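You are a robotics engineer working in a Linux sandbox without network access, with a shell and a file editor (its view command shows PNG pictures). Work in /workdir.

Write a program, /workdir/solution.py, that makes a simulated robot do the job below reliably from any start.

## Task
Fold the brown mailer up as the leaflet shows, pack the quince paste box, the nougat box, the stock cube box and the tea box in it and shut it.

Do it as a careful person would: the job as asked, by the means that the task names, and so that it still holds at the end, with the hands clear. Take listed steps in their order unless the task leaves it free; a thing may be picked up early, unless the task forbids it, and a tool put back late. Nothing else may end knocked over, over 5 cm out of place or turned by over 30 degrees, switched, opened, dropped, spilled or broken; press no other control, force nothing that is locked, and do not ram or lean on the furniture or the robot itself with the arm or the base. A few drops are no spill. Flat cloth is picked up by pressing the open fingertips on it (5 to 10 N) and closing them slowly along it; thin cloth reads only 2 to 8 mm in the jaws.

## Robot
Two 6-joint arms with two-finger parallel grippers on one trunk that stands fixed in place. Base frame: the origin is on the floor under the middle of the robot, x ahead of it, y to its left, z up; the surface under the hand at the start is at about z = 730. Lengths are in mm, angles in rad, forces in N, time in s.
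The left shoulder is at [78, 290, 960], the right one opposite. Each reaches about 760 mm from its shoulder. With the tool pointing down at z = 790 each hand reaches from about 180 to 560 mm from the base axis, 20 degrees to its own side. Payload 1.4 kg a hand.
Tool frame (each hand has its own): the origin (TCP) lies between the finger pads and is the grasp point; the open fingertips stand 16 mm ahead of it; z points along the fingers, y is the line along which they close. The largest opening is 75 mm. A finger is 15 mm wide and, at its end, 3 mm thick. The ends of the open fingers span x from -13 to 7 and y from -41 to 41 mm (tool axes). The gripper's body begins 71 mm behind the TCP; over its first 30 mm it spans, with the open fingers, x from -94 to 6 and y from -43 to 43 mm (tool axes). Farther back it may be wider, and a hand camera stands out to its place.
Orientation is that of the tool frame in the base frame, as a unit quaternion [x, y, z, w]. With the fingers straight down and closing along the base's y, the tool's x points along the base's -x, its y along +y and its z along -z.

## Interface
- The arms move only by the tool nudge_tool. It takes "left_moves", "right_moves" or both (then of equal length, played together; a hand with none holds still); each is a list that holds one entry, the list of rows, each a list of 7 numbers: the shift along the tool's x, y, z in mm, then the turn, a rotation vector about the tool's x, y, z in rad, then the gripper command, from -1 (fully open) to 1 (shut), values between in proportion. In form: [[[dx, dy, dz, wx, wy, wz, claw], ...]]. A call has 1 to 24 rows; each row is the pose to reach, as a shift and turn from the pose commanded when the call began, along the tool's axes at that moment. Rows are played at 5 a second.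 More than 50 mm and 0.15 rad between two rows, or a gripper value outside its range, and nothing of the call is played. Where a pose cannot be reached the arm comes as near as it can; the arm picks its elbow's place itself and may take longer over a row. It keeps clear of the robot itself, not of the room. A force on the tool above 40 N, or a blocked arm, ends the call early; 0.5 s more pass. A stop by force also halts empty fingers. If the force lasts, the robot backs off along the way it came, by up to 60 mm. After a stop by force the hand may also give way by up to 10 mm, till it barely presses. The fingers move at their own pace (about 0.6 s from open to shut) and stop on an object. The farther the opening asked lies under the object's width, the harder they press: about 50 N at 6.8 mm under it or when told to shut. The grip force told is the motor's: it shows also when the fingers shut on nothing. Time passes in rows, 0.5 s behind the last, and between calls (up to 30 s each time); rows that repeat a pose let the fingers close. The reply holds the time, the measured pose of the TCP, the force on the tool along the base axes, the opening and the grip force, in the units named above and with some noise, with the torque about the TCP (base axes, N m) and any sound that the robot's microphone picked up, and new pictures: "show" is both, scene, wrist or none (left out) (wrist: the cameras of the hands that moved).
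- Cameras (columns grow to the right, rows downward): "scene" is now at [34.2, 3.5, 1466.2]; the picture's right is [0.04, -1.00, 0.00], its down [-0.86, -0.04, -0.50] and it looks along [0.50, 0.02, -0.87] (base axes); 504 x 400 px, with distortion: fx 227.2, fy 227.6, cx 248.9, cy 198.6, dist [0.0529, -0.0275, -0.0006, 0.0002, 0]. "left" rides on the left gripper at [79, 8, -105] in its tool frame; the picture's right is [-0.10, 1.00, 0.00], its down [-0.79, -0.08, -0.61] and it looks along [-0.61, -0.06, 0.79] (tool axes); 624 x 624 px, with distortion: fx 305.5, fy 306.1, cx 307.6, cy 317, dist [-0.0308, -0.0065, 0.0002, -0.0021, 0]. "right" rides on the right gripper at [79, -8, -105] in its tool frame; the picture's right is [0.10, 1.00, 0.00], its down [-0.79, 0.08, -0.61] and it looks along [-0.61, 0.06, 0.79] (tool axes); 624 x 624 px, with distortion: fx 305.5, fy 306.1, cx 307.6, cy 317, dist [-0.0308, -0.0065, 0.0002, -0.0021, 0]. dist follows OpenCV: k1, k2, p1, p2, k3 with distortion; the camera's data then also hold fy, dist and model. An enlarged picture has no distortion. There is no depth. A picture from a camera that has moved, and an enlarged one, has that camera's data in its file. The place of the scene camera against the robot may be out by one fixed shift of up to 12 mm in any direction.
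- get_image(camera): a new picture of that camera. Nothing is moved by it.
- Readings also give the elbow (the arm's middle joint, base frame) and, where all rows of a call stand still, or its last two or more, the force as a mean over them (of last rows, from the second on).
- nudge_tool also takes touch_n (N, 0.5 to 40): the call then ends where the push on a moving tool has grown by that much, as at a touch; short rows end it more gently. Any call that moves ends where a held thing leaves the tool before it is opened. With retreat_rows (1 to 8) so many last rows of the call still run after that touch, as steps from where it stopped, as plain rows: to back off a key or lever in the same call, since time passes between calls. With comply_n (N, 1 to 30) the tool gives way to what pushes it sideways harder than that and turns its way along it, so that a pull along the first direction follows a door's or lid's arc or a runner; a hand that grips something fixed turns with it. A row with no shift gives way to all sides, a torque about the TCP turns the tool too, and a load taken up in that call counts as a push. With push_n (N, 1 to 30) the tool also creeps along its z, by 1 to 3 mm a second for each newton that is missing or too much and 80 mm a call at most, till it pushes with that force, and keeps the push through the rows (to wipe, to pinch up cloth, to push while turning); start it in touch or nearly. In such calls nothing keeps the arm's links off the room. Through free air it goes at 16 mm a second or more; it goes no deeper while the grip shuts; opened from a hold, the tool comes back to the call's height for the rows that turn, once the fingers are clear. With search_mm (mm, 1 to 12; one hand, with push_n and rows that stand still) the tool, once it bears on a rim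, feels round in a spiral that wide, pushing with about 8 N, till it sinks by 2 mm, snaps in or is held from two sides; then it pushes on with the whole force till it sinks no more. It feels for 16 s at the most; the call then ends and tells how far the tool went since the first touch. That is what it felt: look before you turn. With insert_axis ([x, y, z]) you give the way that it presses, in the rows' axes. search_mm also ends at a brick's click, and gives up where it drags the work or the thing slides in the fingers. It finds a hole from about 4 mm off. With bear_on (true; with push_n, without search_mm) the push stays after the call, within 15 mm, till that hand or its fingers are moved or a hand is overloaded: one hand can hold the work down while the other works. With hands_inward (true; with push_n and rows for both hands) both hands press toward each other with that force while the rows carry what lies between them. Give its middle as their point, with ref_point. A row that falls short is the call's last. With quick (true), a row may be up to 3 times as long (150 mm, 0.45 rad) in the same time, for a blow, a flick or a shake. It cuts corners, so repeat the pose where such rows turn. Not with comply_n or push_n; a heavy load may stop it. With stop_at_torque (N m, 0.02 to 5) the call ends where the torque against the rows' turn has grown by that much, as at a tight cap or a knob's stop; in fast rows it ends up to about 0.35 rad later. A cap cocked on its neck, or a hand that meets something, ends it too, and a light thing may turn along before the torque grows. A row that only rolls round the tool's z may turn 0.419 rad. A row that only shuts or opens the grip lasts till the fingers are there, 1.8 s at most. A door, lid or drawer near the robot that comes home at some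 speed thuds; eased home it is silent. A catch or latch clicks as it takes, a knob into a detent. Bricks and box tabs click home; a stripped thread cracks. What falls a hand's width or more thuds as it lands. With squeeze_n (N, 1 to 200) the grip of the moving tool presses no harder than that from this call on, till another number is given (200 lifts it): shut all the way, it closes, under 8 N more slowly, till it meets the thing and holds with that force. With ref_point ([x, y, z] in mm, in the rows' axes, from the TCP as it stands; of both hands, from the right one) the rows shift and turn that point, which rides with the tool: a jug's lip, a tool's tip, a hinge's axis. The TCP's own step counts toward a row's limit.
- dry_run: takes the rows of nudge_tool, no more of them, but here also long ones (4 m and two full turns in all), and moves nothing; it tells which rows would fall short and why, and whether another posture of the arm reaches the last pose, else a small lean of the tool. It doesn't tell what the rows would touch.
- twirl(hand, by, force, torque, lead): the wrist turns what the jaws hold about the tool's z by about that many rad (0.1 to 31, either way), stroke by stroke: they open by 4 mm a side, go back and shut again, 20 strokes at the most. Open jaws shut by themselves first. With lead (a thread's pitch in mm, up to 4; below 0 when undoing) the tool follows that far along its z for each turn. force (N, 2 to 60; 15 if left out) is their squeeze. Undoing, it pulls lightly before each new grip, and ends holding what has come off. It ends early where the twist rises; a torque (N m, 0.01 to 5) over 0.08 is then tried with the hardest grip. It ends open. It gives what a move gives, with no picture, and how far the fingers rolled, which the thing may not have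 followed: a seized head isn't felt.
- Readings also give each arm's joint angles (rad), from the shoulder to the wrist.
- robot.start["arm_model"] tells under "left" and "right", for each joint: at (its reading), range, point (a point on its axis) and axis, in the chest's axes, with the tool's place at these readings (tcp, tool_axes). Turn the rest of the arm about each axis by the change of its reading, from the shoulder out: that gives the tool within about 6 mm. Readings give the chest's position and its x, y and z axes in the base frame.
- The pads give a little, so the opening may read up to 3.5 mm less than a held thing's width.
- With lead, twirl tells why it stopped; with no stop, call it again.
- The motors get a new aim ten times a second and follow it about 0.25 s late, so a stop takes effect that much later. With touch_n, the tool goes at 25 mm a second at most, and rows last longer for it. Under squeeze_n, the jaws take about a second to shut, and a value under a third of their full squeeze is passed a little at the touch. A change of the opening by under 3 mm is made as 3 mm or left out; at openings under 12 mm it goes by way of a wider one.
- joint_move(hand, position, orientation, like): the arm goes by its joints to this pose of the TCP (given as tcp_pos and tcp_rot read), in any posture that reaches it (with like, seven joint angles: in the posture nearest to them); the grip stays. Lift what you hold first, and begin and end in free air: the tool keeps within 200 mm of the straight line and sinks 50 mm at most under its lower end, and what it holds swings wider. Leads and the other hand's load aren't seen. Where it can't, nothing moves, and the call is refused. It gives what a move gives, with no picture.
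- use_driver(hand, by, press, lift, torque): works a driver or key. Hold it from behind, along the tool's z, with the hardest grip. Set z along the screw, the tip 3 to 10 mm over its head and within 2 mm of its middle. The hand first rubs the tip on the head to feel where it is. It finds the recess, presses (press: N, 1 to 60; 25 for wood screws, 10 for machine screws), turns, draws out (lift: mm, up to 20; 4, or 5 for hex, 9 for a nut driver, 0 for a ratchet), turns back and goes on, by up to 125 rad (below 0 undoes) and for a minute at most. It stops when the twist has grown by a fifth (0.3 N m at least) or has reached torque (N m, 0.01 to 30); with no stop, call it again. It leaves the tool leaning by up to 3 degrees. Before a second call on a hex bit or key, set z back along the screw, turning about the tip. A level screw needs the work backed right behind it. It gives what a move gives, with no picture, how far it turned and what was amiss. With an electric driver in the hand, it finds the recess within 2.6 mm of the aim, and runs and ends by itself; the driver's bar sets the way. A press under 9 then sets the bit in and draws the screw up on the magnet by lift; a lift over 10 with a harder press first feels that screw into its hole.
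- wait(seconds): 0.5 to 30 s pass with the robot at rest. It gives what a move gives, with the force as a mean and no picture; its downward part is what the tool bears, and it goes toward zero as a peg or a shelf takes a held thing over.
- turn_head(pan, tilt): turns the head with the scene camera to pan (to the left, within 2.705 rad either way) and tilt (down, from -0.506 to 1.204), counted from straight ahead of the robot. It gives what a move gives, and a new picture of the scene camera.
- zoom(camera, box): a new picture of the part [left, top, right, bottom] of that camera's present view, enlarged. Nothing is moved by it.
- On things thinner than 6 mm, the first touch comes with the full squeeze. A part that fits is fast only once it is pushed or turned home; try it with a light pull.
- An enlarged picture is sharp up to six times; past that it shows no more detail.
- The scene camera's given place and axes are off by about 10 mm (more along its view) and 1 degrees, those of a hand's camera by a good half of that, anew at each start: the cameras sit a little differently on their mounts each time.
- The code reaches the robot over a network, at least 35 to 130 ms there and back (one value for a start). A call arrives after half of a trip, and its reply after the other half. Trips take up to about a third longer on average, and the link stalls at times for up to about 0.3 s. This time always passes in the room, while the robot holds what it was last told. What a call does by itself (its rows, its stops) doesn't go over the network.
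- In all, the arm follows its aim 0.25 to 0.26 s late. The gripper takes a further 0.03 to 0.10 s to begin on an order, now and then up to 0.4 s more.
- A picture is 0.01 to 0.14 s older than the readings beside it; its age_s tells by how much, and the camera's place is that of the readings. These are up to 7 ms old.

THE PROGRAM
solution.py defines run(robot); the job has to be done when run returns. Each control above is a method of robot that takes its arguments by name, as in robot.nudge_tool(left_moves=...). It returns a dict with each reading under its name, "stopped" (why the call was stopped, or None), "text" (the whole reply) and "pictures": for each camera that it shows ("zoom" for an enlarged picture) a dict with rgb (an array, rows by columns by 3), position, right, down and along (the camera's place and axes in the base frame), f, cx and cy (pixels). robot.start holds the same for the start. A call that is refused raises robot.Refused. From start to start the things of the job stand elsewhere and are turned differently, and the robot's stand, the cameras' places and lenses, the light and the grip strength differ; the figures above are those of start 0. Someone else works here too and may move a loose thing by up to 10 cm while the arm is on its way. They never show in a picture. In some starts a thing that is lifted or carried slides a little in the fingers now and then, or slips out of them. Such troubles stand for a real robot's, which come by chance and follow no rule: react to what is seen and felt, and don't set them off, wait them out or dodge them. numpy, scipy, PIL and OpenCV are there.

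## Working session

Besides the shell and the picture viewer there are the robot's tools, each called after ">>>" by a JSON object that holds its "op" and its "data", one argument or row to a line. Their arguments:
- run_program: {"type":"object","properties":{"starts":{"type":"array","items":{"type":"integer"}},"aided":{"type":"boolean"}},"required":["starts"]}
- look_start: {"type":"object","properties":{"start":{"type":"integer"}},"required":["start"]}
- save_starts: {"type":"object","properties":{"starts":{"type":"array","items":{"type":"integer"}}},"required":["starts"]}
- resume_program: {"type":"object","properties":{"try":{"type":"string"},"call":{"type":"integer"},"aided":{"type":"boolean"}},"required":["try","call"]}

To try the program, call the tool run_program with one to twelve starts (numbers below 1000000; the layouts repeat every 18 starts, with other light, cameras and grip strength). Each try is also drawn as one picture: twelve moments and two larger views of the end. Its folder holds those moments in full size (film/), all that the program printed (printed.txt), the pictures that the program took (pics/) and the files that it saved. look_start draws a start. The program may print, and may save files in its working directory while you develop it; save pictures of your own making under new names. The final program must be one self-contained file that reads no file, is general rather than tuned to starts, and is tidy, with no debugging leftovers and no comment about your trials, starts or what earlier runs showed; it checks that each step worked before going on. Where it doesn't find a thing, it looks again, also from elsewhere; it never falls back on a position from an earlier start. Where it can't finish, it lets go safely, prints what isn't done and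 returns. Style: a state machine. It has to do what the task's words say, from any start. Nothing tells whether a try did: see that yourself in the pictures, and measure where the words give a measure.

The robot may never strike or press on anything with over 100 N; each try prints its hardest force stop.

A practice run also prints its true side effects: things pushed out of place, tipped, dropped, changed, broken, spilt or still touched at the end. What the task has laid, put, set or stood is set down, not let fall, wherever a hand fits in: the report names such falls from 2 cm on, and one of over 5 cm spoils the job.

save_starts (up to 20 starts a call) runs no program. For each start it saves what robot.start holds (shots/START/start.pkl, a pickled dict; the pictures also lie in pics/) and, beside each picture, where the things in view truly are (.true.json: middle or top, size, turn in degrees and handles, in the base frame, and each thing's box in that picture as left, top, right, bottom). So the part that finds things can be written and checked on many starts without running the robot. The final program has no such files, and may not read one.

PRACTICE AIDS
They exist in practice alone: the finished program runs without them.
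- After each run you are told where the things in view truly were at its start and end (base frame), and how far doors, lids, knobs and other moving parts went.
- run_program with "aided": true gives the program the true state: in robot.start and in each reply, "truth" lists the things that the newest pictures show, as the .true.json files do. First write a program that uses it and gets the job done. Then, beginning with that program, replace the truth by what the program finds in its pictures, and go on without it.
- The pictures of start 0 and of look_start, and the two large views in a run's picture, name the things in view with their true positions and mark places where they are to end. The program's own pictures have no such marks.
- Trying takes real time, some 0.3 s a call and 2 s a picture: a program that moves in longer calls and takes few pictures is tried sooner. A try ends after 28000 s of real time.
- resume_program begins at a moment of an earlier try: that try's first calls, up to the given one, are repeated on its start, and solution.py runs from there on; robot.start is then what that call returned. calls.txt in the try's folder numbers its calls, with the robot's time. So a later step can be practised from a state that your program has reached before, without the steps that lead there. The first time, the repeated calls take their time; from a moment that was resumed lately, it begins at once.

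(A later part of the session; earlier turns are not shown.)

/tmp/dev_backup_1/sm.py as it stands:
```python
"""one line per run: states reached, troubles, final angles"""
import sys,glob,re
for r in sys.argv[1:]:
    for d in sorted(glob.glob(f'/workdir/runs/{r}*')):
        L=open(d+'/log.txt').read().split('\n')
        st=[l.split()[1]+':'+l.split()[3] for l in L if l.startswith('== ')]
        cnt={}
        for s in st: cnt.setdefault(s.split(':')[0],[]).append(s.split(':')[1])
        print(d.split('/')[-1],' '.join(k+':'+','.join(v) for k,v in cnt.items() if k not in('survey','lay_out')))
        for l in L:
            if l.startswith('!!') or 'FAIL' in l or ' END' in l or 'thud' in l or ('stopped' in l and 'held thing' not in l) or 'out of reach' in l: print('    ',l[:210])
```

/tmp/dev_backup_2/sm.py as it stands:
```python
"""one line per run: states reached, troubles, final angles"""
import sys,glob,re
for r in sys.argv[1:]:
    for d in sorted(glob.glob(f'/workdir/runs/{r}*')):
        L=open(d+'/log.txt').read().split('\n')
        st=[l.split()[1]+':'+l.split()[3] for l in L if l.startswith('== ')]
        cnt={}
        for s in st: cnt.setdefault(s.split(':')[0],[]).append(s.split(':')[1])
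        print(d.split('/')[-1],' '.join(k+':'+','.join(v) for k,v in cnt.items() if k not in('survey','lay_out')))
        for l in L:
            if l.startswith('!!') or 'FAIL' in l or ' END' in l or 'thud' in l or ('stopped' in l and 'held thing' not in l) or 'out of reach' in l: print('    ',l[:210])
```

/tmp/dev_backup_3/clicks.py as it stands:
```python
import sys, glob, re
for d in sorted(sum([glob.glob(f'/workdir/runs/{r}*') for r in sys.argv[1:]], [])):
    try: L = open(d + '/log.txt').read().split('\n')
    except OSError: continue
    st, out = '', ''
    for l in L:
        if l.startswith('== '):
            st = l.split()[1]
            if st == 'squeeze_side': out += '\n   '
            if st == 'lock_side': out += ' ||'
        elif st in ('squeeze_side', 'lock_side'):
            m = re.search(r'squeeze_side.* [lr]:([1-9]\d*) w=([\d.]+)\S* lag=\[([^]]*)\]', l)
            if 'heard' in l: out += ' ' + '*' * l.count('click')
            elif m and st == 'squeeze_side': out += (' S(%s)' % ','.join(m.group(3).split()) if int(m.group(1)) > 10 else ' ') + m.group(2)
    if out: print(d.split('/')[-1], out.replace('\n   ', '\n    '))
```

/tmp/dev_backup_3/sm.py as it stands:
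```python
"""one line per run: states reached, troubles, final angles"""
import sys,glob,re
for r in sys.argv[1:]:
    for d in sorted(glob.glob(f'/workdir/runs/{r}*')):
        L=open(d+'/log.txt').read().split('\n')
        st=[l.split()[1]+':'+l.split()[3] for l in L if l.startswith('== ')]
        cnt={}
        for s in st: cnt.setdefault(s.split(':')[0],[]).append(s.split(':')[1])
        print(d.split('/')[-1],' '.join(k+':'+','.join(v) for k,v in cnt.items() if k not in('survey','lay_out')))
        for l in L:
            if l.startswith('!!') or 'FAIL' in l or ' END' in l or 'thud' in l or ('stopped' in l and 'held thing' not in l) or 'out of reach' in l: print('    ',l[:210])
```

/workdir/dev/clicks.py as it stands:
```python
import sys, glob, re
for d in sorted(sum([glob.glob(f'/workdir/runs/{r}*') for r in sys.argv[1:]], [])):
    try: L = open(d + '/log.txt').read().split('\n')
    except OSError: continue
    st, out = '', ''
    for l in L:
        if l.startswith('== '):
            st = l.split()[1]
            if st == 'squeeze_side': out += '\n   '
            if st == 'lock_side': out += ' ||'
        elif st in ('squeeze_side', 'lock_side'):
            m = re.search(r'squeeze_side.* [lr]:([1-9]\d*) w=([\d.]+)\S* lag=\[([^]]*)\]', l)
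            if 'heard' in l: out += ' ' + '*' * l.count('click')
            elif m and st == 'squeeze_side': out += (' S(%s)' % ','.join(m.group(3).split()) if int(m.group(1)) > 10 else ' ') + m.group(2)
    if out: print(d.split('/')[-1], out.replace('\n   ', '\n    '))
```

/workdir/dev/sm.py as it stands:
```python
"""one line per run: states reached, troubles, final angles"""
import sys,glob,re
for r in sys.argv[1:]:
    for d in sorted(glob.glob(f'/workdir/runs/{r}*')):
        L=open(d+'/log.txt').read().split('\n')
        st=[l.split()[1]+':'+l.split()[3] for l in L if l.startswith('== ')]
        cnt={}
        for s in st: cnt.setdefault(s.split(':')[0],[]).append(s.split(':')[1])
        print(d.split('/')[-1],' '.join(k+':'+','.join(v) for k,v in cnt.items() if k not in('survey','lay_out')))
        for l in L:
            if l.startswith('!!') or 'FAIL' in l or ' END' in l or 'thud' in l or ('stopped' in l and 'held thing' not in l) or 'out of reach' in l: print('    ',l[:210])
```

>>> {"op": "run_program", "data": {
  "starts": [41,27,31,33,34,35],
  "aided": true
}}

```text
start 41: the program ran to its end; ended at 780 s after 377 calls; force stops 0; side effects: none; picture: runs/135_start41/film.png
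truly, at the start (base frame, mm): brown mailer middle [449.0, 87.0, 731.0], turned -104.0 degrees; quince paste box middle [547.0, 339.0, 739.0], turned -42.0 degrees; brown mailer inside top [452.0, 86.0, 733.0], turned -104.0 degrees; nougat box middle [398.0, -339.0, 739.0], turned -148.0 degrees; stock cube box middle [327.0, 262.0, 739.0], turned -69.0 degrees; tea box middle [538.0, -157.0, 739.0], turned -119.0 degrees; brown mailer front wall middle [366.0, 107.0, 731.0], turned to 0.0 degrees (shut 90.0, open 0.0); brown mailer left front ear middle [396.0, 223.0, 731.0], turned to -0.0 degrees (shut 90.0, open 0.0); brown mailer right inner wall middle [403.0, -98.0, 731.0], turned to 0.0 degrees (shut 90.0, open 0.0); brown mailer right wall top middle [410.0, -67.0, 731.0], turned to 0.0 degrees (shut 90.0, open 0.0); brown mailer right front ear middle [338.0, -9.0, 731.0], turned to -0.0 degrees (shut 90.0, open 0.0); brown mailer right outer wall middle [418.0, -37.0, 731.0], turned to -0.0 degrees (shut 90.0, open 0.0); brown mailer left outer wall middle [479.0, 210.0, 731.0], turned to -0.0 degrees (shut 90.0, open 0.0); brown mailer left wall top middle [487.0, 241.0, 731.0], turned to 0.0 degrees (shut 90.0, open 0.0); brown mailer left inner wall middle [494.0, 271.0, 731.0], turned to 0.0 degrees (shut 90.0, open 0.0); brown mailer right back ear middle [501.0, -50.0, 731.0], turned to 0.0 degrees (shut 90.0, open 0.0)
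truly, at the end (base frame, mm): brown mailer middle [408.0, 3.0, 731.0], turned -92.0 degrees; stock cube box middle [437.0, 1.0, 761.0], turned 89.0 degrees; brown mailer right wall top middle [405.0, -92.0, 788.0], turned to 92.2 degrees (shut 90.0, open 0.0); brown mailer left wall top middle [412.0, 98.0, 788.0], turned to 91.5 degrees (shut 90.0, open 0.0); brown mailer right front ear middle [373.0, -91.0, 759.0], turned to 89.5 degrees (shut 90.0, open 0.0); brown mailer right outer wall middle [405.0, -95.0, 760.0], turned to 89.5 degrees (shut 90.0, open 0.0); brown mailer left outer wall middle [412.0, 102.0, 760.0], turned to 89.5 degrees (shut 90.0, open 0.0); brown mailer right inner wall middle [405.0, -88.0, 760.0], turned to 87.1 degrees (shut 90.0, open 0.0); brown mailer left inner wall middle [412.0, 95.0, 760.0], turned to 87.8 degrees (shut 90.0, open 0.0); brown mailer right lid wing middle [406.0, -84.0, 765.0], turned to 88.9 degrees (shut 90.0, open 0.0); brown mailer left lid wing middle [412.0, 90.0, 765.0], turned to 89.7 degrees (shut 90.0, open 0.0)
truly, parts that move: brown mailer front wall turns from 90 (shut) to 0 (open) degrees: 0 at the start, -2.6 to 121.2 on the way, 89.1 at the end; brown mailer left front ear turns from 90 (shut) to 0 (open) degrees: -0 at the start, -0 to 93.3 on the way, 89.5 at the end; brown mailer right inner wall turns from 90 (shut) to 0 (open) degrees: 0 at the start, -0.4 to 102.9 on the way, 87.1 at the end; brown mailer right wall top turns from 90 (shut) to 0 (open) degrees: 0 at the start, -0.6 to 98.3 on the way, 92.2 at the end; brown mailer right front ear turns from 90 (shut) to 0 (open) degrees: -0 at the start, -0 to 93.5 on the way, 89.5 at the end; brown mailer right outer wall turns from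 90 (shut) to 0 (open) degrees: -0 at the start, -5.2 to 90.5 on the way, 89.5 at the end; brown mailer left outer wall turns from 90 (shut) to 0 (open) degrees: -0 at the start, -2.1 to 90.6 on the way, 89.5 at the end; brown mailer left wall top turns from 90 (shut) to 0 (open) degrees: 0 at the start, 0 to 92.7 on the way, 91.5 at the end
The mailer is folded, packed and shut.

start 27: the program ran to its end; ended at 799 s after 406 calls; force stops 0; side effects: none; picture: runs/135_start27/film.png
truly, at the start (base frame, mm): brown mailer middle [422.0, -60.0, 731.0], turned 111.0 degrees; quince paste box middle [368.0, 378.0, 739.0], turned -107.0 degrees; brown mailer inside top [419.0, -62.0, 733.0], turned 111.0 degrees; nougat box middle [358.0, -353.0, 739.0], turned 50.0 degrees; stock cube box middle [237.0, 290.0, 739.0], turned 176.0 degrees; tea box middle [539.0, -371.0, 739.0], turned 19.0 degrees; brown mailer left back ear middle [387.0, -202.0, 731.0], turned to 0.0 degrees (shut 90.0, open 0.0); brown mailer left lid wing middle [302.0, -221.0, 731.0], turned to 0.0 degrees (shut 90.0, open 0.0); brown mailer left outer wall middle [468.0, -179.0, 731.0], turned to -0.0 degrees (shut 90.0, open 0.0); brown mailer left wall top middle [479.0, -209.0, 731.0], turned to 0.0 degrees (shut 90.0, open 0.0); brown mailer left inner wall middle [490.0, -238.0, 731.0], turned to 0.0 degrees (shut 90.0, open 0.0); brown mailer back wall middle [343.0, -91.0, 731.0], turned to -0.0 degrees (shut 90.0, open 0.0); brown mailer lid middle [265.0, -120.0, 731.0], turned to -0.0 degrees (shut 90.0, open 0.0); brown mailer left front ear middle [543.0, -143.0, 731.0], turned to -0.0 degrees (shut 90.0, open 0.0); brown mailer right back ear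 middle [302.0, 22.0, 731.0], turned to 0.0 degrees (shut 90.0, open 0.0); brown mailer right inner wall middle [355.0, 117.0, 731.0], turned to 0.0 degrees (shut 90.0, open 0.0)
truly, at the end (base frame, mm): brown mailer middle [406.0, 1.0, 731.0], turned -91.0 degrees; stock cube box middle [435.0, -3.0, 761.0], turned 89.0 degrees; brown mailer left wall top middle [408.0, 96.0, 788.0], turned to 91.2 degrees (shut 90.0, open 0.0); brown mailer right wall top middle [404.0, -94.0, 788.0], turned to 92.1 degrees (shut 90.0, open 0.0); brown mailer right front ear middle [372.0, -93.0, 759.0], turned to 89.5 degrees (shut 90.0, open 0.0); brown mailer right outer wall middle [404.0, -97.0, 760.0], turned to 89.5 degrees (shut 90.0, open 0.0); brown mailer left outer wall middle [408.0, 100.0, 760.0], turned to 89.5 degrees (shut 90.0, open 0.0); brown mailer right inner wall middle [404.0, -90.0, 760.0], turned to 87.2 degrees (shut 90.0, open 0.0); brown mailer left inner wall middle [408.0, 93.0, 760.0], turned to 88.1 degrees (shut 90.0, open 0.0); brown mailer right lid wing middle [404.0, -86.0, 765.0], turned to 88.9 degrees (shut 90.0, open 0.0); brown mailer left lid wing middle [408.0, 89.0, 765.0], turned to 88.9 degrees (shut 90.0, open 0.0)
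truly, parts that move: brown mailer left back ear turns from 90 (shut) to 0 (open) degrees: 0 at the start, 0 to 91.3 on the way, 89.5 at the end; brown mailer left lid wing turns from 90 (shut) to 0 (open) degrees: 0 at the start, -1.1 to 161.3 on the way, 88.9 at the end; brown mailer left outer wall turns from 90 (shut) to 0 (open) degrees: -0 at the start, -2 to 90.6 on the way, 89.5 at the end; brown mailer left wall top turns from 90 (shut) to 0 (open) degrees: 0 at the start, 0 to 94.6 on the way, 91.2 at the end; brown mailer left inner wall turns from 90 (shut) to 0 (open) degrees: 0 at the start, 0 to 110.6 on the way, 88.1 at the end; brown mailer back wall turns from 90 (shut) to 0 (open) degrees: -0 at the start, -0 to 138.4 on the way, 91.3 at the end; brown mailer lid turns from 90 (shut) to 0 (open) degrees: -0 at the start, -1.5 to 91.1 on the way, 91.1 at the end; brown mailer left front ear turns from 90 (shut) to 0 (open) degrees: -0 at the start, -0 to 92.8 on the way, 89.5 at the end
The mailer is folded, packed and shut.

start 31: the program ran to its end; ended at 317 s after 279 calls; force stops 0; side effects: none; picture: runs/135_start31/film.png
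truly, at the start (base frame, mm): brown mailer middle [465.0, -16.0, 731.0], turned -112.0 degrees; quince paste box middle [579.0, 317.0, 739.0], turned 170.0 degrees; brown mailer inside top [468.0, -18.0, 733.0], turned -112.0 degrees; nougat box middle [416.0, -356.0, 739.0], turned -152.0 degrees; stock cube box middle [425.0, 274.0, 739.0], turned -119.0 degrees; tea box middle [673.0, -393.0, 739.0], turned -164.0 degrees; brown mailer front wall middle [386.0, 15.0, 731.0], turned to 0.0 degrees (shut 90.0, open 0.0); brown mailer left front ear middle [431.0, 126.0, 731.0], turned to -0.0 degrees (shut 90.0, open 0.0); brown mailer left outer wall middle [511.0, 102.0, 731.0], turned to -0.0 degrees (shut 90.0, open 0.0); brown mailer right front ear middle [343.0, -97.0, 731.0], turned to -0.0 degrees (shut 90.0, open 0.0); brown mailer left wall top middle [523.0, 131.0, 731.0], turned to 0.0 degrees (shut 90.0, open 0.0); brown mailer left inner wall middle [535.0, 161.0, 731.0], turned to 0.0 degrees (shut 90.0, open 0.0); brown mailer right outer wall middle [418.0, -134.0, 731.0], turned to -0.0 degrees (shut 90.0, open 0.0); brown mailer back wall middle [544.0, -48.0, 731.0], turned to -0.0 degrees (shut 90.0, open 0.0); brown mailer left back ear middle [587.0, 64.0, 731.0], turned to 0.0 degrees (shut 90.0, open 0.0); brown mailer right wall top middle [406.0, -164.0, 731.0], turned to 0.0 degrees (shut 90.0, open 0.0)
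truly, at the end (base frame, mm): brown mailer middle [465.0, -16.0, 731.0], turned -112.0 degrees; quince paste box middle [388.0, 438.0, 739.0], turned 180.0 degrees; brown mailer inside top [468.0, -18.0, 733.0], turned -112.0 degrees; nougat box middle [416.0, -418.0, 739.0], turned -153.0 degrees; stock cube box middle [508.0, 434.0, 739.0], turned 179.0 degrees; tea box middle [473.0, -441.0, 739.0], turned -156.0 degrees; brown mailer right inner wall middle [394.0, -193.0, 731.0], turned to 0.0 degrees (shut 90.0, open 0.0); brown mailer right wall top middle [406.0, -164.0, 731.0], turned to 0.0 degrees (shut 90.0, open 0.0); brown mailer right outer wall middle [418.0, -134.0, 731.0], turned to -0.0 degrees (shut 90.0, open 0.0); brown mailer left front ear middle [431.0, 126.0, 731.0], turned to -0.0 degrees (shut 90.0, open 0.0); brown mailer right back ear middle [498.0, -158.0, 731.0], turned to 0.0 degrees (shut 90.0, open 0.0); brown mailer right front ear middle [343.0, -97.0, 731.0], turned to -0.0 degrees (shut 90.0, open 0.0)
truly, parts that move: brown mailer front wall turns from 90 (shut) to 0 (open) degrees: 0 at the start, 0 to 0 on the way, 0 at the end; brown mailer left front ear turns from 90 (shut) to 0 (open) degrees: -0 at the start, -0 to -0 on the way, -0 at the end; brown mailer left outer wall turns from 90 (shut) to 0 (open) degrees: -0 at the start, -0 to -0 on the way, -0 at the end; brown mailer right front ear turns from 90 (shut) to 0 (open) degrees: -0 at the start, -0 to -0 on the way, -0 at the end; brown mailer left wall top turns from 90 (shut) to 0 (open) degrees: 0 at the start, 0 to 0 on the way, 0 at the end; brown mailer left inner wall turns from 90 (shut) to 0 (open) degrees: 0 at the start, 0 to 0 on the way, 0 at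 the end; brown mailer right outer wall turns from 90 (shut) to 0 (open) degrees: -0 at the start, -0 to -0 on the way, -0 at the end; brown mailer back wall turns from 90 (shut) to 0 (open) degrees: -0 at the start, -0 to -0 on the way, -0 at the end
!! 94 clear the tea box is not between the fingers clear:1598,put_aside:1584,pick:1413,check_grip:1437
clear: the tea box is not between the fingers
clear: the step does not come to an end
clear: the step does not come to an end
clear: the step does not come to an end
clear: the step does not come to an end
Not done: the step 'clear' and those after it.

start 33: the program ran to its end; ended at 753 s after 350 calls; force stops 0; side effects: none; picture: runs/135_start33/film.png
truly, at the start (base frame, mm): brown mailer middle [407.0, 88.0, 731.0], turned -115.0 degrees; quince paste box middle [401.0, 312.0, 739.0], turned -118.0 degrees; brown mailer inside top [410.0, 87.0, 733.0], turned -115.0 degrees; nougat box middle [437.0, -299.0, 739.0], turned -171.0 degrees; stock cube box middle [457.0, 485.0, 739.0], turned 122.0 degrees; tea box middle [559.0, -198.0, 739.0], turned -120.0 degrees; brown mailer right inner wall middle [326.0, -84.0, 731.0], turned to 0.0 degrees (shut 90.0, open 0.0); brown mailer left front ear middle [382.0, 232.0, 731.0], turned to -0.0 degrees (shut 90.0, open 0.0); brown mailer right wall top middle [339.0, -55.0, 731.0], turned to 0.0 degrees (shut 90.0, open 0.0); brown mailer right outer wall middle [353.0, -26.0, 731.0], turned to -0.0 degrees (shut 90.0, open 0.0); brown mailer left outer wall middle [461.0, 203.0, 731.0], turned to -0.0 degrees (shut 90.0, open 0.0); brown mailer left wall top middle [474.0, 232.0, 731.0], turned to 0.0 degrees (shut 90.0, open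 0.0); brown mailer left inner wall middle [488.0, 261.0, 731.0], turned to 0.0 degrees (shut 90.0, open 0.0); brown mailer right front ear middle [280.0, 16.0, 731.0], turned to -0.0 degrees (shut 90.0, open 0.0); brown mailer right back ear middle [431.0, -56.0, 731.0], turned to 0.0 degrees (shut 90.0, open 0.0); brown mailer front wall middle [330.0, 125.0, 731.0], turned to 0.0 degrees (shut 90.0, open 0.0)
truly, at the end (base frame, mm): brown mailer middle [398.0, -6.0, 731.0], turned -92.0 degrees; stock cube box middle [426.0, -5.0, 761.0], turned -91.0 degrees; brown mailer right wall top middle [395.0, -101.0, 788.0], turned to 92.4 degrees (shut 90.0, open 0.0); brown mailer right front ear middle [363.0, -100.0, 759.0], turned to 89.5 degrees (shut 90.0, open 0.0); brown mailer right outer wall middle [395.0, -104.0, 760.0], turned to 89.5 degrees (shut 90.0, open 0.0); brown mailer left wall top middle [401.0, 90.0, 788.0], turned to 92.0 degrees (shut 90.0, open 0.0); brown mailer right inner wall middle [395.0, -97.0, 760.0], turned to 86.9 degrees (shut 90.0, open 0.0); brown mailer right lid wing middle [395.0, -93.0, 765.0], turned to 89.0 degrees (shut 90.0, open 0.0); brown mailer left outer wall middle [401.0, 93.0, 760.0], turned to 89.5 degrees (shut 90.0, open 0.0)
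truly, parts that move: brown mailer right inner wall turns from 90 (shut) to 0 (open) degrees: 0 at the start, -0.1 to 103.7 on the way, 86.9 at the end; brown mailer left front ear turns from 90 (shut) to 0 (open) degrees: -0 at the start, -0 to 93.6 on the way, 89.5 at the end; brown mailer right wall top turns from 90 (shut) to 0 (open) degrees: 0 at the start, -0.1 to 98.4 on the way, 92.4 at the end; brown mailer right outer wall turns from 90 (shut) to 0 (open) degrees: -0 at the start, -5.9 to 90.5 on the way, 89.5 at the end; brown mailer left outer wall turns from 90 (shut) to 0 (open) degrees: -0 at the start, -2.2 to 90.7 on the way, 89.5 at the end; brown mailer left wall top turns from 90 (shut) to 0 (open) degrees: 0 at the start, 0 to 97 on the way, 92 at the end; brown mailer left inner wall turns from 90 (shut) to 0 (open) degrees: 0 at the start, 0 to 102.6 on the way, 87.3 at the end; brown mailer right front ear turns from 90 (shut) to 0 (open) degrees: -0 at the start, -0 to 93.5 on the way, 89.5 at the end
The mailer is folded, packed and shut.

start 34: the program ran to its end; ended at 768 s after 383 calls; force stops 0; side effects: none; picture: runs/135_start34/film.png
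truly, at the start (base frame, mm): brown mailer middle [432.0, -38.0, 731.0], turned -119.0 degrees; quince paste box middle [570.0, 237.0, 739.0], turned -119.0 degrees; brown mailer inside top [435.0, -40.0, 733.0], turned -119.0 degrees; nougat box middle [372.0, -340.0, 739.0], turned 75.0 degrees; stock cube box middle [353.0, 344.0, 739.0], turned 148.0 degrees; tea box middle [536.0, -314.0, 739.0], turned -48.0 degrees; brown mailer right front ear middle [300.0, -102.0, 731.0], turned to -0.0 degrees (shut 90.0, open 0.0); brown mailer right outer wall middle [370.0, -149.0, 731.0], turned to -0.0 degrees (shut 90.0, open 0.0); brown mailer right wall top middle [354.0, -177.0, 731.0], turned to 0.0 degrees (shut 90.0, open 0.0); brown mailer right inner wall middle [339.0, -204.0, 731.0], turned to 0.0 degrees (shut 90.0, open 0.0); brown mailer front wall middle [358.0, 3.0, 731.0], turned to 0.0 degrees (shut 90.0, open 0.0); brown mailer right back ear middle [446.0, -184.0, 731.0], turned to 0.0 degrees (shut 90.0, open 0.0); brown mailer back wall middle [506.0, -80.0, 731.0], turned to -0.0 degrees (shut 90.0, open 0.0); brown mailer left front ear middle [417.0, 107.0, 731.0], turned to -0.0 degrees (shut 90.0, open 0.0); brown mailer right lid wing middle [527.0, -215.0, 731.0], turned to 0.0 degrees (shut 90.0, open 0.0); brown mailer lid middle [579.0, -120.0, 731.0], turned to -0.0 degrees (shut 90.0, open 0.0)
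truly, at the end (base frame, mm): brown mailer middle [401.0, -3.0, 731.0], turned -91.0 degrees; stock cube box middle [429.0, -13.0, 761.0], turned 88.0 degrees; brown mailer right wall top middle [399.0, -98.0, 789.0], turned to 82.0 degrees (shut 90.0, open 0.0); brown mailer left wall top middle [403.0, 92.0, 788.0], turned to 91.7 degrees (shut 90.0, open 0.0); brown mailer right front ear middle [367.0, -98.0, 759.0], turned to 89.5 degrees (shut 90.0, open 0.0); brown mailer left front ear middle [371.0, 93.0, 759.0], turned to 89.5 degrees (shut 90.0, open 0.0); brown mailer right outer wall middle [399.0, -102.0, 760.0], turned to 89.6 degrees (shut 90.0, open 0.0); brown mailer left outer wall middle [403.0, 95.0, 760.0], turned to 89.5 degrees (shut 90.0, open 0.0); brown mailer right inner wall middle [399.0, -95.0, 761.0], turned to 97.2 degrees (shut 90.0, open 0.0); brown mailer right lid wing middle [399.0, -90.0, 765.0], turned to 91.8 degrees (shut 90.0, open 0.0); brown mailer left inner wall middle [403.0, 88.0, 760.0], turned to 87.6 degrees (shut 90.0, open 0.0); brown mailer left lid wing middle [403.0, 84.0, 765.0], turned to 89.0 degrees (shut 90.0, open 0.0)
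truly, parts that move: brown mailer right front ear turns from 90 (shut) to 0 (open) degrees: -0 at the start, -0 to 94 on the way, 89.5 at the end; brown mailer right outer wall turns from 90 (shut) to 0 (open) degrees: -0 at the start, -2.9 to 90.6 on the way, 89.6 at the end; brown mailer right wall top turns from 90 (shut) to 0 (open) degrees: 0 at the start, -1.1 to 98.4 on the way, 82 at the end; brown mailer right inner wall turns from 90 (shut) to 0 (open) degrees: 0 at the start, -0.4 to 108.5 on the way, 97.2 at the end; brown mailer front wall turns from 90 (shut) to 0 (open) degrees: 0 at the start, -3 to 120.6 on the way, 89.1 at the end; brown mailer right back ear turns from 90 (shut) to 0 (open) degrees: 0 at the start, -96.1 to 160.4 on the way, 89.5 at the end; brown mailer back wall turns from 90 (shut) to 0 (open) degrees: -0 at the start, -0.1 to 138.9 on the way, 91.3 at the end; brown mailer left front ear turns from 90 (shut) to 0 (open) degrees: -0 at the start, -0 to 92.2 on the way, 89.5 at the end
The mailer is folded, packed and shut.

start 35: the program ran to its end; ended at 326 s after 248 calls; force stops 0; side effects: none; picture: runs/135_start35/film.png
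truly, at the start (base frame, mm): brown mailer middle [317.0, 74.0, 731.0], turned -79.0 degrees; quince paste box middle [451.0, 347.0, 739.0], turned -64.0 degrees; brown mailer inside top [321.0, 75.0, 733.0], turned -79.0 degrees; nougat box middle [286.0, -312.0, 739.0], turned 72.0 degrees; stock cube box middle [260.0, 424.0, 739.0], turned 1.0 degrees; tea box middle [490.0, -204.0, 739.0], turned -142.0 degrees; brown mailer left back ear middle [377.0, 207.0, 731.0], turned to 0.0 degrees (shut 90.0, open 0.0); brown mailer left outer wall middle [294.0, 199.0, 731.0], turned to -0.0 degrees (shut 90.0, open 0.0); brown mailer left wall top middle [288.0, 230.0, 731.0], turned to 0.0 degrees (shut 90.0, open 0.0); brown mailer left inner wall middle [282.0, 261.0, 731.0], turned to 0.0 degrees (shut 90.0, open 0.0); brown mailer left lid wing middle [464.0, 212.0, 731.0], turned to 0.0 degrees (shut 90.0, open 0.0); brown mailer back wall middle [401.0, 90.0, 731.0], turned to -0.0 degrees (shut 90.0, open 0.0); brown mailer left front ear middle [213.0, 176.0, 731.0], turned to -0.0 degrees (shut 90.0, open 0.0); brown mailer lid middle [483.0, 106.0, 731.0], turned to -0.0 degrees (shut 90.0, open 0.0); brown mailer front wall middle [234.0, 58.0, 731.0], turned to 0.0 degrees (shut 90.0, open 0.0); brown mailer tuck flap middle [561.0, 120.0, 731.0], turned to -0.0 degrees (shut 90.0, open 0.0)
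truly, at the end (base frame, mm): brown mailer middle [351.0, -152.0, 742.0], turned 14.0 degrees; quince paste box middle [397.0, 440.0, 739.0], turned -178.0 degrees; brown mailer inside top [350.0, -148.0, 743.0], turned 14.0 degrees; nougat box middle [479.0, -428.0, 739.0], turned 1.0 degrees; stock cube box middle [518.0, 441.0, 739.0], turned 1.0 degrees; tea box middle [349.0, -434.0, 739.0], turned -179.0 degrees; brown mailer left front ear middle [256.0, -261.0, 756.0], turned to 0.1 degrees (shut 90.0, open 0.0); brown mailer front wall middle [372.0, -233.0, 757.0], turned to -1.2 degrees (shut 90.0, open 0.0); brown mailer left outer wall middle [228.0, -183.0, 742.0], turned to 1.2 degrees (shut 90.0, open 0.0); brown mailer left wall top middle [197.0, -191.0, 743.0], turned to 1.1 degrees (shut 90.0, open 0.0); brown mailer left inner wall middle [167.0, -199.0, 745.0], turned to 0.6 degrees (shut 90.0, open 0.0); brown mailer right front ear middle [488.0, -202.0, 756.0], turned to 0.0 degrees (shut 90.0, open 0.0); brown mailer left back ear middle [215.0, -102.0, 732.0], turned to 0.1 degrees (shut 90.0, open 0.0); brown mailer tuck flap middle [290.0, 88.0, 732.0], turned to -0.0 degrees (shut 90.0, open 0.0); brown mailer right outer wall middle [474.0, -120.0, 742.0], turned to 1.2 degrees (shut 90.0, open 0.0)
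truly, parts that move: brown mailer left back ear turns from 90 (shut) to 0 (open) degrees: 0 at the start, 0 to 0.1 on the way, 0.1 at the end; brown mailer left outer wall turns from 90 (shut) to 0 (open) degrees: -0 at the start, -0 to 1.5 on the way, 1.2 at the end; brown mailer left wall top turns from 90 (shut) to 0 (open) degrees: 0 at the start, 0 to 1.2 on the way, 1.1 at the end; brown mailer left inner wall turns from 90 (shut) to 0 (open) degrees: 0 at the start, 0 to 0.6 on the way, 0.6 at the end; brown mailer left lid wing turns from 90 (shut) to 0 (open) degrees: 0 at the start, 0 to 0.1 on the way, 0.1 at the end; brown mailer back wall turns from 90 (shut) to 0 (open) degrees: -0 at the start, -0 to 12.4 on the way, 10.4 at the end; brown mailer left front ear turns from 90 (shut) to 0 (open) degrees: -0 at the start, -0 to 0.1 on the way, 0.1 at the end; brown mailer lid turns from 90 (shut) to 0 (open) degrees: -0 at the start, -0 to 0.2 on the way, 0.2 at the end
!! 135 lift the base has not risen lift:1675
lift: the base has not risen
!! 162 lift the mailer is not seen as it should be lift:1657,approach:1319,undisturbed:1236,locate:1216
lift: the mailer is not seen as it should be
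!! 188 lift the mailer is not seen as it should be lift:1657,approach:1319,undisturbed:1236,locate:1216
lift: the mailer is not seen as it should be
!! 214 lift the mailer is not seen as it should be lift:1657,approach:1319,undisturbed:1236,locate:1216
lift: the mailer is not seen as it should be
!! 240 lift the mailer is not seen as it should be lift:1657,approach:1319,undisturbed:1236,locate:1216
lift: the mailer is not seen as it should be
Not done: the step 'lift' and those after it.
```

```bash
cd /workdir/dev; python3 clicks.py 135_start41 135_start27 135_start33 135_start34; for s in 41 27 33 34; do grep -a "END\|^time" ../runs/135_start$s/log.txt | cut -c1-250; done; python3 sm.py 135_start34 | grep -v "^    "
```

```text
135_start27 
     25.0 22.0 18.0 16.5 11.5 ** S(-4,-7,-8)12.2 30.2 ||
     24.5 22.2 20.5 18.2 12.8 ** S(6,-4,-9)13.0 30.0 ||
135_start33 
     24.3 23.4 21.4 17.3 14.7 ** S(-3,-5,-6)12.8 29.8 ||
     24.3 23.4 21.1 18.2 14.7 ** S(2,-2,-4)14.1 29.8 ||
135_start34 
     24.2 22.6 18.9 15.7 12.4 ** S(-6,-6,-11)13.0 29.7 ||
     23.6 23.1 20.6 16.9 13.2 ** S(7,-5,-13)13.3 30.2 ||
135_start41 
     23.7 22.2 19.8 16.2 12.9 ** S(-6,-11,-14)12.9 30.0 ||
     24.9 22.8 21.6 18.3 14.7 ** S(9,-8,-14)13.5 29.7 ||
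[377] END [408.0, 3.0, 731.0] -92.0 0 Lfe=90 Linner=88 Louter=90 Ltop=92 Lwing=90 Rfe=90 Rinner=87 Router=90 Rtop=92 Rwing=89
time 779.1
[406] END [406.0, 1.0, 731.0] -91.0 0 Lfe=90 Linner=88 Louter=90 Ltop=91 Lwing=89 Rfe=90 Rinner=87 Router=90 Rtop=92 Rwing=89
time 797.8
[350] END [398.0, -6.0, 731.0] -92.0 0 Lfe=90 Louter=90 Ltop=92 Rbe=90 Rfe=90 Rinner=87 Router=90 Rtop=92 Rwing=89
time 751.9
[383] END [401.0, -3.0, 731.0] -91.0 0 Lfe=90 Linner=88 Louter=90 Ltop=92 Lwing=89 Rbe=90 Rfe=90 Rinner=97 Router=90 Rtop=82 Rwing=92
time 766.4
135_start34 calibrate:6,16 clear:28,43,58,73,88 place:96,104 lift:105 walls:114 prop:123 ears:133,192 raise_side:147,206 roll_side:154,213 squeeze_side:155,214 lock_side:175,225 pack:249,264,279,295,319 wings:319,339,358 tuck:358 crease:363 shut:367
```

```bash
cd /workdir/dev; sed -n '/== clear/,$p' ../runs/135_start31/log.txt | cut -c1-200 | grep -v "park\|agree" | awk 'NR<75'
```

```text
== clear call 28 t=77 cpu=6
[30]   fit_box quince paste box (array([573. , 322. , 739.5]), -9.5) | true [579.0, 317.0, 739.0] 170.0 0
[32]   fit_box tea box (array([ 674.8, -386.4,  739.5]), 16.8) | true [673.0, -393.0, 739.0] -164.0 0
[34]   fit_box nougat box (array([ 417.9, -350.9,  739. ]), 28.4) | true [416.0, -356.0, 739.0] -152.0 0
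[36]   fit_box stock cube box (array([419.6, 277.7, 739. ]), 61.9) | true [425.0, 274.0, 739.0] -119.0 0
[37]   pick l:13 w=75.0/0 lag=[2 1 0] F=[ 2 -4  0]
[37]   fit_box quince paste box (array([570.5, 319.2, 739.5]), -9.4) | true [579.0, 317.0, 739.0] 170.0 0
[38]   pick l:10 w=51.3/51 lag=[ 2 -2 -1] F=[0 0 1]
[39]   pick l:3 w=51.3/51 lag=[ 4 -5 -8] F=[ 0  0 -2]
[40]   put_aside l:7 w=51.3/50 lag=[-2 -5 -2] F=[-2  3 -2]
[41]   set_down l:8 w=51.3/50 lag=[ 0 -5 -1] F=[ 0 -1  2]
[42]   put_aside l:5 w=75.0/0 lag=[ 0  0 -1] F=[ 0 -1 -2]
== clear call 43 t=96 cpu=7
[45]   fit_box quince paste box (array([381.1, 441.1, 739.5]), -179.8) | true [388.0, 438.0, 739.0] 180.0 0
[47]   fit_box tea box (array([ 674.8, -386.4,  739.5]), 16.8) | true [673.0, -393.0, 739.0] -164.0 0
[49]   fit_box nougat box (array([ 417.8, -350.8,  739. ]), 28.5) | true [416.0, -356.0, 739.0] -152.0 0
[51]   fit_box stock cube box (array([419.6, 277.8, 739. ]), 61.9) | true [425.0, 274.0, 739.0] -119.0 0
[52]   pick r:14 w=75.0/0 lag=[0 1 4] F=[ 1 -5  0]
[52]   fit_box tea box (array([ 670.5, -384.3,  739.5]), 16.4) | true [673.0, -393.0, 739.0] -164.0 0
[53]   pick r:10 w=51.5/30 lag=[ 1 -1  0] F=[0 0 1]
[54]   pick r:3 w=51.5/31 lag=[ 1 -1 -5] F=[ 1  1 -2]
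[55]   put_aside r:7 w=51.5/31 lag=[-1 -2 -3] F=[ 1  3 -3]
[56]   set_down r:8 w=51.5/30 lag=[1 0 0] F=[ 0 -1  1]
[57]   put_aside r:5 w=75.0/0 lag=[-1 -1  0] F=[ 0  0 -2]
== clear call 58 t=114 cpu=8
[60]   fit_box quince paste box (array([381.1, 441.1, 739.5]), 0.2) | true [388.0, 438.0, 739.0] 180.0 0
[62]   fit_box tea box (array([ 462.7, -436.3,  739.5]), 0.4) | true [460.0, -441.0, 739.0] 180.0 0
[64]   fit_box nougat box (array([ 417.8, -350.8,  739. ]), 28.5) | true [416.0, -356.0, 739.0] -152.0 0
[66]   fit_box stock cube box (array([419.6, 277.8, 739. ]), 61.9) | true [425.0, 274.0, 739.0] -119.0 0
[67]   pick l:12 w=75.0/0 lag=[-1 -3  0] F=[ 0 -1  1]
[67]   fit_box stock cube box (array([416.9, 273.1, 739. ]), 61.6) | true [425.0, 274.0, 739.0] -119.0 0
[68]   pick l:10 w=49.2/50 lag=[ 0 -3 -2] F=[ 0 -1  1]
[69]   pick l:3 w=49.2/50 lag=[ 0 -2 -3] F=[ 0  0 -1]
[70]   put_aside l:10 w=49.2/50 lag=[-1  0  1] F=[ 0 -1  0]
[71]   set_down l:9 w=49.2/51 lag=[-1 -1  1] F=[0 0 1]
[72]   put_aside l:5 w=74.3/0 lag=[-1 -3  0] F=[-1  1  0]
== clear call 73 t=133 cpu=9
[75]   fit_box quince paste box (array([381.1, 441.1, 739.5]), 0.2) | true [388.0, 438.0, 739.0] 180.0 0
[77]   fit_box tea box (array([ 462.7, -436.3,  739.5]), -179.6) | true [460.0, -441.0, 739.0] 180.0 0
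[79]   fit_box nougat box (array([ 417.8, -350.8,  739. ]), -151.6) | true [416.0, -356.0, 739.0] -152.0 0
[81]   fit_box stock cube box (array([500.1, 438.1, 739. ]), -0.3) | true [508.0, 434.0, 739.0] 179.0 0
[83]   drag r:35 w=0.0/39 lag=[ 1 -1  0] F=[-1  0 -1]
== clear call 84 t=145 cpu=10
[86]   fit_box quince paste box (array([381.1, 441.1, 739.5]), 0.2) | true [388.0, 438.0, 739.0] 180.0 0
[88]   fit_box tea box (array([ 466.1, -443.2,  739.5]), 6.7) | true [464.0, -448.0, 739.0] -174.0 0
[90]   fit_box nougat box (array([ 417.3, -406. ,  739. ]), 27.7) | true [415.0, -411.0, 739.0] -153.0 0
[92]   fit_box stock cube box (array([500.2, 438.2, 739. ]), -0.5) | true [508.0, 434.0, 739.0] 179.0 0
[93]   pick r:9 w=74.5/0 lag=[0 0 2] F=[ 0 -2  1]
[93]   fit_box tea box (array([ 465.5, -440.5,  739.5]), -173.0) | true [464.0, -448.0, 739.0] -174.0 0
[94]   pick r:10 w=46.7/0 lag=[-1  5 12] F=[0 0 6]
!! clear Trouble('the tea box is not between the fingers') clear:1598,put_aside:1584,pick:1413,check_grip:1437
[95] FAIL [465.0, -16.0, 731.0] -112.0 0 
== recover call 95 t=152 cpu=11
[99]   free r:10 w=62.6/0 lag=[ 0  0 -1] F=[ 0  2 -1]
[102]   locate [462.5 -11.3] turn -21.1 d=0.0 share=1.00  | true [465.0, -16.0, 731.0] -112.0 0 
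== clear call 102 t=160 cpu=11
[104]   fit_box quince paste box (array([381.1, 441.1, 739.5]), 0.2) | true [388.0, 438.0, 739.0] 180.0 0
[106]   fit_box tea box (array([ 473.8, -433.4,  739.5]), 21.1) | true [472.0, -438.0, 739.0] -159.0 0
[108]   fit_box nougat box (array([ 418.4, -407.4,  739. ]), 27.7) | true [416.0, -412.0, 739.0] -153.0 0
[110]   fit_box stock cube box (array([500.2, 438.2, 739. ]), -0.5) | true [508.0, 434.0, 739.0] 179.0 0
[112]   drag r:26 w=0.0/39 lag=[ 0  0 -1] F=[ 0  0 -3]
== clear call 113 t=170 cpu=12
[115]   fit_box quince paste box (array([381.1, 441.1, 739.5]), -179.8) | true [388.0, 438.0, 739.0] 180.0 0
[117]   fit_box tea box (array([ 474.4, -434. ,  739.5]), 21.9) | true [472.0, -439.0, 739.0] -158.0 0
[119]   fit_box nougat box (array([ 418.3, -409. ,  739. ]), -152.2) | true [416.0, -413.0, 739.0] -153.0 0
[121]   fit_box stock cube box (array([500.1, 438.1, 739. ]), -0.2) | true [508.0, 434.0, 739.0] 179.0 0
[123]   drag r:25 w=0.0/39 lag=[ 0 -1 -2] F=[-1  0  0]
== clear call 124 t=180 cpu=13
[126]   fit_box quince paste box (array([381. , 441.1, 739.5]), -179.8) | true [388.0, 438.0, 739.0] 180.0 0
[128]   fit_box tea box (array([ 474.4, -434.1,  739.5]), 22.0) | true [472.0, -439.0, 739.0] -158.0 0
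[130]   fit_box nougat box (array([ 418.4, -409.1,  739. ]), 27.8) | true [416.0, -414.0, 739.0] -153.0 0
[132]   fit_box stock cube box (array([500.1, 438.1, 739. ]), -0.3) | true [508.0, 434.0, 739.0] 179.0 0
[134]   drag r:25 w=0.0/35 lag=[ 0 -3  0] F=[ 0 -2 -1]
== clear call 135 t=190 cpu=14
```

```bash
cd /workdir/dev; awk '/== squeeze_side call 214/,/== pack call 264/' ../runs/135_start34/log.txt | cut -c1-250 | grep -v agree; grep -a "Rinner" ../runs/135_start34/log.txt | sed 's/.*\(^\[[0-9]*\]\).*\(Rinner=[0-9]*\).*\(Rtop=[0-9]*\).*/\1 \2 \3/' | tr '\n' ' '
```

```text
== squeeze_side call 214 t=416 cpu=16
[215]   squeeze_side l:0 w=2.2/60 lag=[-2 -2 -2] F=[ 1 -1 12] r:4 w=23.6/5 lag=[ 2 -7  0] F=[ 3 -3  1]
[216]   squeeze_side l:0 w=2.2/60 lag=[-2 -2 -2] F=[ 1 -2 12] r:4 w=23.1/8 lag=[-2 -5  3] F=[ 4 -3  2]
[217]   squeeze_side l:0 w=2.2/60 lag=[-2 -2 -2] F=[ 0 -1 14] r:4 w=20.6/18 lag=[-2 -4  4] F=[1 0 4]
[218]   squeeze_side l:0 w=2.2/60 lag=[-2 -2 -2] F=[ 0  0 13] r:4 w=16.9/10 lag=[-2 -3  4] F=[-1  0  3]
   <219> stopped in row 3 (right hand): the held thing left the tool; the commanded pose is now the measured one
[222]   squeeze_side l:0 w=2.2/60 lag=[-2 -2 -2] F=[ 0 -1 14] r:4 w=13.2/4 lag=[-1 -3  4] F=[-1  0  2]
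   <223> heard: click, click
[223]   squeeze_side l:0 w=2.2/60 lag=[ 4 -1 -2] F=[ 0  0 12] r:17 w=13.3/4 lag=[  7  -5 -13] F=[ 1  1 -5]
[224]   squeeze_side l:0 w=2.2/60 lag=[ 4 -1 -2] F=[ 2  0 13] r:5 w=30.2/0 lag=[ 0  0 -5] F=[ 0  1 -1]
[225]   locate [428.5   8.6] turn -6.4 d=1.9 share=0.91 back=89 lid=1 | true [422.0, -3.0, 734.0] -96.0 1 front=90 Lfe=90 Linner=87 Louter=90 Ltop=92 Rbe=90 Rfe=90 Rinner=97 Router=90 Rtop=82
== lock_side call 225 t=434 cpu=16
[226]   approach l:0 w=2.2/60 lag=[ 4 -1 -3] F=[ 2  1 13] r:1 w=0.0/43 lag=[-1 -1 -3] F=[-1 -1  0]
[227]   lock_side l:0 w=2.2/60 lag=[ 4 -1 -3] F=[ 2 -1 12] r:4 w=0.0/42 lag=[-3  1  1] F=[0 0 1]
[228]   lock_side l:0 w=2.2/60 lag=[ 4 -1 -3] F=[ 1 -1 13] r:8 w=0.0/43 lag=[  1  -7 -11] F=[ 2 -3  2]
[229]   lock_side l:0 w=2.2/60 lag=[ 4 -1 -3] F=[ 1  0 13] r:4 w=0.0/42 lag=[ 3 -1  1] F=[-1  0 -1]
[230]   lock_side l:0 w=2.2/60 lag=[ 4 -1 -3] F=[ 0 -1 13] r:4 w=0.0/43 lag=[ 2 -1  1] F=[ 1 -2  1]
[231]   lock_side l:0 w=2.2/59 lag=[ 4 -1 -3] F=[ 2  1 12] r:8 w=0.0/43 lag=[  2  -8 -13] F=[-1  0  2]
[232]   lock_side l:0 w=2.2/60 lag=[ 4 -1 -3] F=[ 0 -1 13] r:4 w=0.0/42 lag=[ 1  0 -1] F=[ 0 -1 -1]
[233]   lock_side l:0 w=2.2/60 lag=[ 4 -1 -3] F=[ 1 -1 12] r:4 w=0.0/43 lag=[0 1 1] F=[ 1 -1  1]
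[234]   lock_side l:0 w=2.2/60 lag=[ 4 -1 -3] F=[ 1  1 13] r:8 w=0.0/43 lag=[  5 -11 -16] F=[0 1 1]
[235]   lock_side l:0 w=2.2/60 lag=[ 4 -1 -3] F=[ 1 -1 14] r:4 w=0.0/43 lag=[ 0  0 -3] F=[ 1  0 -1]
[236]   lock_side l:0 w=2.2/60 lag=[ 4 -1 -3] F=[ 1  0 13] r:4 w=0.0/42 lag=[-2  1 -1] F=[1 0 0]
[237]   lock_side l:0 w=2.2/60 lag=[ 4 -1 -3] F=[ 0  0 12] r:8 w=0.0/42 lag=[  7 -12 -18] F=[0 0 1]
[238]   lock_side l:0 w=2.2/60 lag=[ 4 -1 -3] F=[ 1  0 13] r:4 w=0.0/42 lag=[ 3 -3 -1] F=[ 0  0 -2]
[239]   lock_side l:0 w=2.2/60 lag=[ 4 -1 -3] F=[ 1  1 12] r:4 w=0.0/43 lag=[0 0 3] F=[1 1 1]
[240]   lock_side l:0 w=2.2/60 lag=[ 4 -1 -3] F=[ 1  0 12] r:8 w=0.0/43 lag=[  9 -14 -18] F=[0 0 1]
[241]   lock_side l:0 w=2.2/60 lag=[ 4 -1 -3] F=[ 1  0 13] r:4 w=0.0/42 lag=[ 2 -1 -3] F=[ 0  0 -2]
[242]   lock_side l:0 w=2.2/60 lag=[ 4 -1 -3] F=[ 0  0 13] r:4 w=0.0/42 lag=[2 1 0] F=[ 1 -1  1]
[243]   lock_side l:0 w=2.2/60 lag=[ 4 -1 -3] F=[ 0 -1 12] r:8 w=0.0/43 lag=[  7 -13 -19] F=[0 0 1]
[244]   lock_side l:0 w=2.2/60 lag=[ 4 -1 -3] F=[ 2  1 13] r:4 w=0.0/42 lag=[ 2 -3 -2] F=[ 0  0 -3]
[245]   park l:0 w=2.2/60 lag=[ 4 -1 -3] F=[ 2  0 13] r:16 w=75.0/0 lag=[-1  0  0] F=[-2 -2 -2]
[246]   slide l:14 w=2.2/60 lag=[0 1 2] F=[-2  0  2]
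[247]   let_go l:7 w=30.2/0 lag=[1 2 1] F=[ 0  1 -1]
[248]   park l:15 w=75.0/0 lag=[1 0 2] F=[ 1 -1 -1]
[249]   locate [430.1  -5. ] turn 26.9 d=7.2 share=0.98 back=89 lid=-1 | true [425.0, -9.0, 731.0] -63.0 0 Lbe=90 Louter=90 Ltop=92 Rfe=90
== pack call 249 t=478 cpu=17
[251]   fit_box quince paste box (array([424.3, 434.2, 739.5]), -179.8) | true [415.0, 432.0, 739.0] 1.0 0
[252]   locate [430.1  -5.1] turn 26.9 d=0.0 share=0.97 lid=-1 | true [425.0, -9.0, 731.0] -63.0 0 Lbe=90 Louter=90 Ltop=92 Rfe=90
[253]   pick l:10 w=75.0/0 lag=[0 0 0] F=[ 0 -1  1]
[253]   fit_box quince paste box (array([419.4, 430.6, 739.5]), 0.9) | true [415.0, 432.0, 739.0] 1.0 0
[254]   pick l:10 w=51.4/59 lag=[ 0 -2  0] F=[0 0 1]
[255]   pick l:3 w=51.4/60 lag=[ 0 -5 -3] F=[-1  0 -2]
[256]   pack l:21 w=51.4/59 lag=[-3 -1  0] F=[0 0 0]
[257]   locate [430.1  -5.1] turn 26.9 d=0.1 share=0.99 lid=-1 | true [425.0, -9.0, 731.0] -63.0 0 back=89 front=90 Lbe=90 Lfe=90 Linner=87 Louter=90 Ltop=92
[258]   pack l:1 w=51.4/58 lag=[-3 -2 -2] F=[ 0  0 -1]
[259]   set_down l:12 w=51.4/59 lag=[-3 -2  2] F=[-1 -1  1]
[260]   pack l:3 w=57.4/0 lag=[ 0 -2  2] F=[-1 -1  1]
[261]   pack l:7 w=57.4/0 lag=[-2 -1 -3] F=[ 0  0 -1]
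[262]   park l:18 w=75.0/0 lag=[-1  1  2] F=[ 2 -4 -1]
[263]   locate [430.1  -5.1] turn 26.9 d=0.0 share=0.97 lid=-1 | true [425.0, -9.0, 731.0] -63.0 0 Lbe=90 Louter=90 Ltop=92 Rfe=90
== pack call 264 t=504 cpu=19
[210] Rinner=7 Rtop=8 [213] Rinner=4 Rtop=6 [225] Rinner=97 Rtop=82 [272] Rinner=97 Rtop=82 [288] Rinner=97 Rtop=82 [300] Rinner=97 Rtop=82 [312] Rinner=97 Rtop=82 [318] Rinner=97 Rtop=82 [321] Rinner=97 Rtop=82 [326] Rinner=97 Rtop=82       agree 0.860 [412.6  -0.4] front=89 back=89 lid=-0 base=0 Louter=90 Ltop=89 Linner=91 Router=90 Rtop=89 Rinner=91       agree 0.860 [412.6  -0.4] front=89 back=89 lid=-0 base=0 Louter=90 Ltop=89 Linner=91 Router=90 Rtop=89 Rinner=91       agree 0.853 [412.6  -0.4] front=89 back=89 lid=-0 base=0 Louter=90 Ltop=89 Linner=91 Router=90 Rtop=89 Rinner=91       agree 0.853 [412.6  -0.4] front=89 back=89 lid=-0 base=0 Louter=90 Ltop=89 Linner=91 Router=90 Rtop=89 Rinner=91       agree 0.871 [412.6  -0.4] front=89 back=89 lid=-0 base=0 Louter=90 Ltop=89 Linner=91 Router=90 Rtop=89 Rinner=91       agree 0.871 [412.6  -0.4] front=89 back=89 lid=-0 base=0 Louter=90 Ltop=89 Linner=91 Router=90 Rtop=89 Rinner=91       agree 0.871 [412.6  -0.3] front=89 back=89 lid=-0 base=0 Louter=90 Ltop=89 Linner=91 Router=90 Rtop=89 Rinner=91       agree 0.871 [412.6  -0.3] front=89 back=89 lid=-0 base=0 Louter=90 Ltop=89 Linner=91 Router=90 Rtop=89 Rinner=91 [339] Rinner=97 Rtop=82 [345] Rinner=97 Rtop=82       agree 0.839 [414.6  -0.4] front=89 back=89 lid=1 base=0 Louter=90 Ltop=89 Linner=91 Router=90 Rtop=89 Rinner=91       agree 0.839 [414.6  -0.4] front=89 back=89 lid=1 base=0 Louter=90 Ltop=89 Linner=91 Router=90 Rtop=89 Rinner=91       agree 0.839 [414.6  -0.4] front=89 back=89 lid=1 base=0 Louter=90 Ltop=89 Linner=91 Router=90 Rtop=89 Rinner=91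       agree 0.839 [414.6  -0.4] front=89 back=89 lid=1 base=0 Louter=90 Ltop=89 Linner=91 Router=90 Rtop=89 Rinner=91       agree 0.860 [414.6  -0.4] front=89 back=89 lid=1 base=0 Louter=90 Ltop=89 Linner=91 Router=90 Rtop=89 Rinner=91       agree 0.860 [414.6  -0.4] front=89 back=89 lid=1 base=0 Louter=90 Ltop=89 Linner=91 Router=90 Rtop=89 Rinner=91       agree 0.860 [414.6  -0.4] front=89 back=89 lid=1 base=0 Louter=90 Ltop=89 Linner=91 Router=90 Rtop=89 Rinner=91       agree 0.860 [414.6  -0.4] front=89 back=89 lid=1 base=0 Louter=90 Ltop=89 Linner=91 Router=90 Rtop=89 Rinner=91 [358] Rinner=97 Rtop=82 [360] Rinner=97 Rtop=82 [365] Rinner=97 Rtop=82       agree 0.740 [406.9   0.7] front=89 back=89 lid=-14 base=0 Louter=90 Ltop=89 Linner=91 Router=90 Rtop=89 Rinner=91 tuck=0       agree 0.818 [407.    0.7] front=89 back=89 lid=1 base=0 Louter=90 Ltop=89 Linner=91 Router=90 Rtop=89 Rinner=91 tuck=43       agree 0.798 [407.    0.7] front=89 back=89 lid=-10 base=0 Louter=90 Ltop=89 Linner=91 Router=90 Rtop=89 Rinner=91 tuck=93       agree 0.927 [406.    0.8] front=89 back=89 lid=88 base=0 Louter=90 Ltop=89 Linner=91 Router=90 Rtop=89 Rinner=91 tuck=65       agree 0.929 [405.9   0.8] front=89 back=89 lid=88 base=0 Louter=90 Ltop=89 Linner=91 Router=90 Rtop=89 Rinner=91 tuck=81       agree 0.923 [405.2   0.8] front=89 back=89 lid=88 base=0 Louter=90 Ltop=89 Linner=91 Router=90 Rtop=89 Rinner=91 tuck=65       agree 0.929 [406.    0.8] front=89 back=89 lid=88 base=0 Louter=90 Ltop=89 Linner=91 Router=90 Rtop=89 Rinner=91 tuck=101       agree 0.886 [406.7   0.8] front=89 back=89 lid=143 base=0 Louter=90 Ltop=89 Linner=91 Router=90 Rtop=89 Rinner=91 tuck=90 [383] Rinner=97 Rtop=82 
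```

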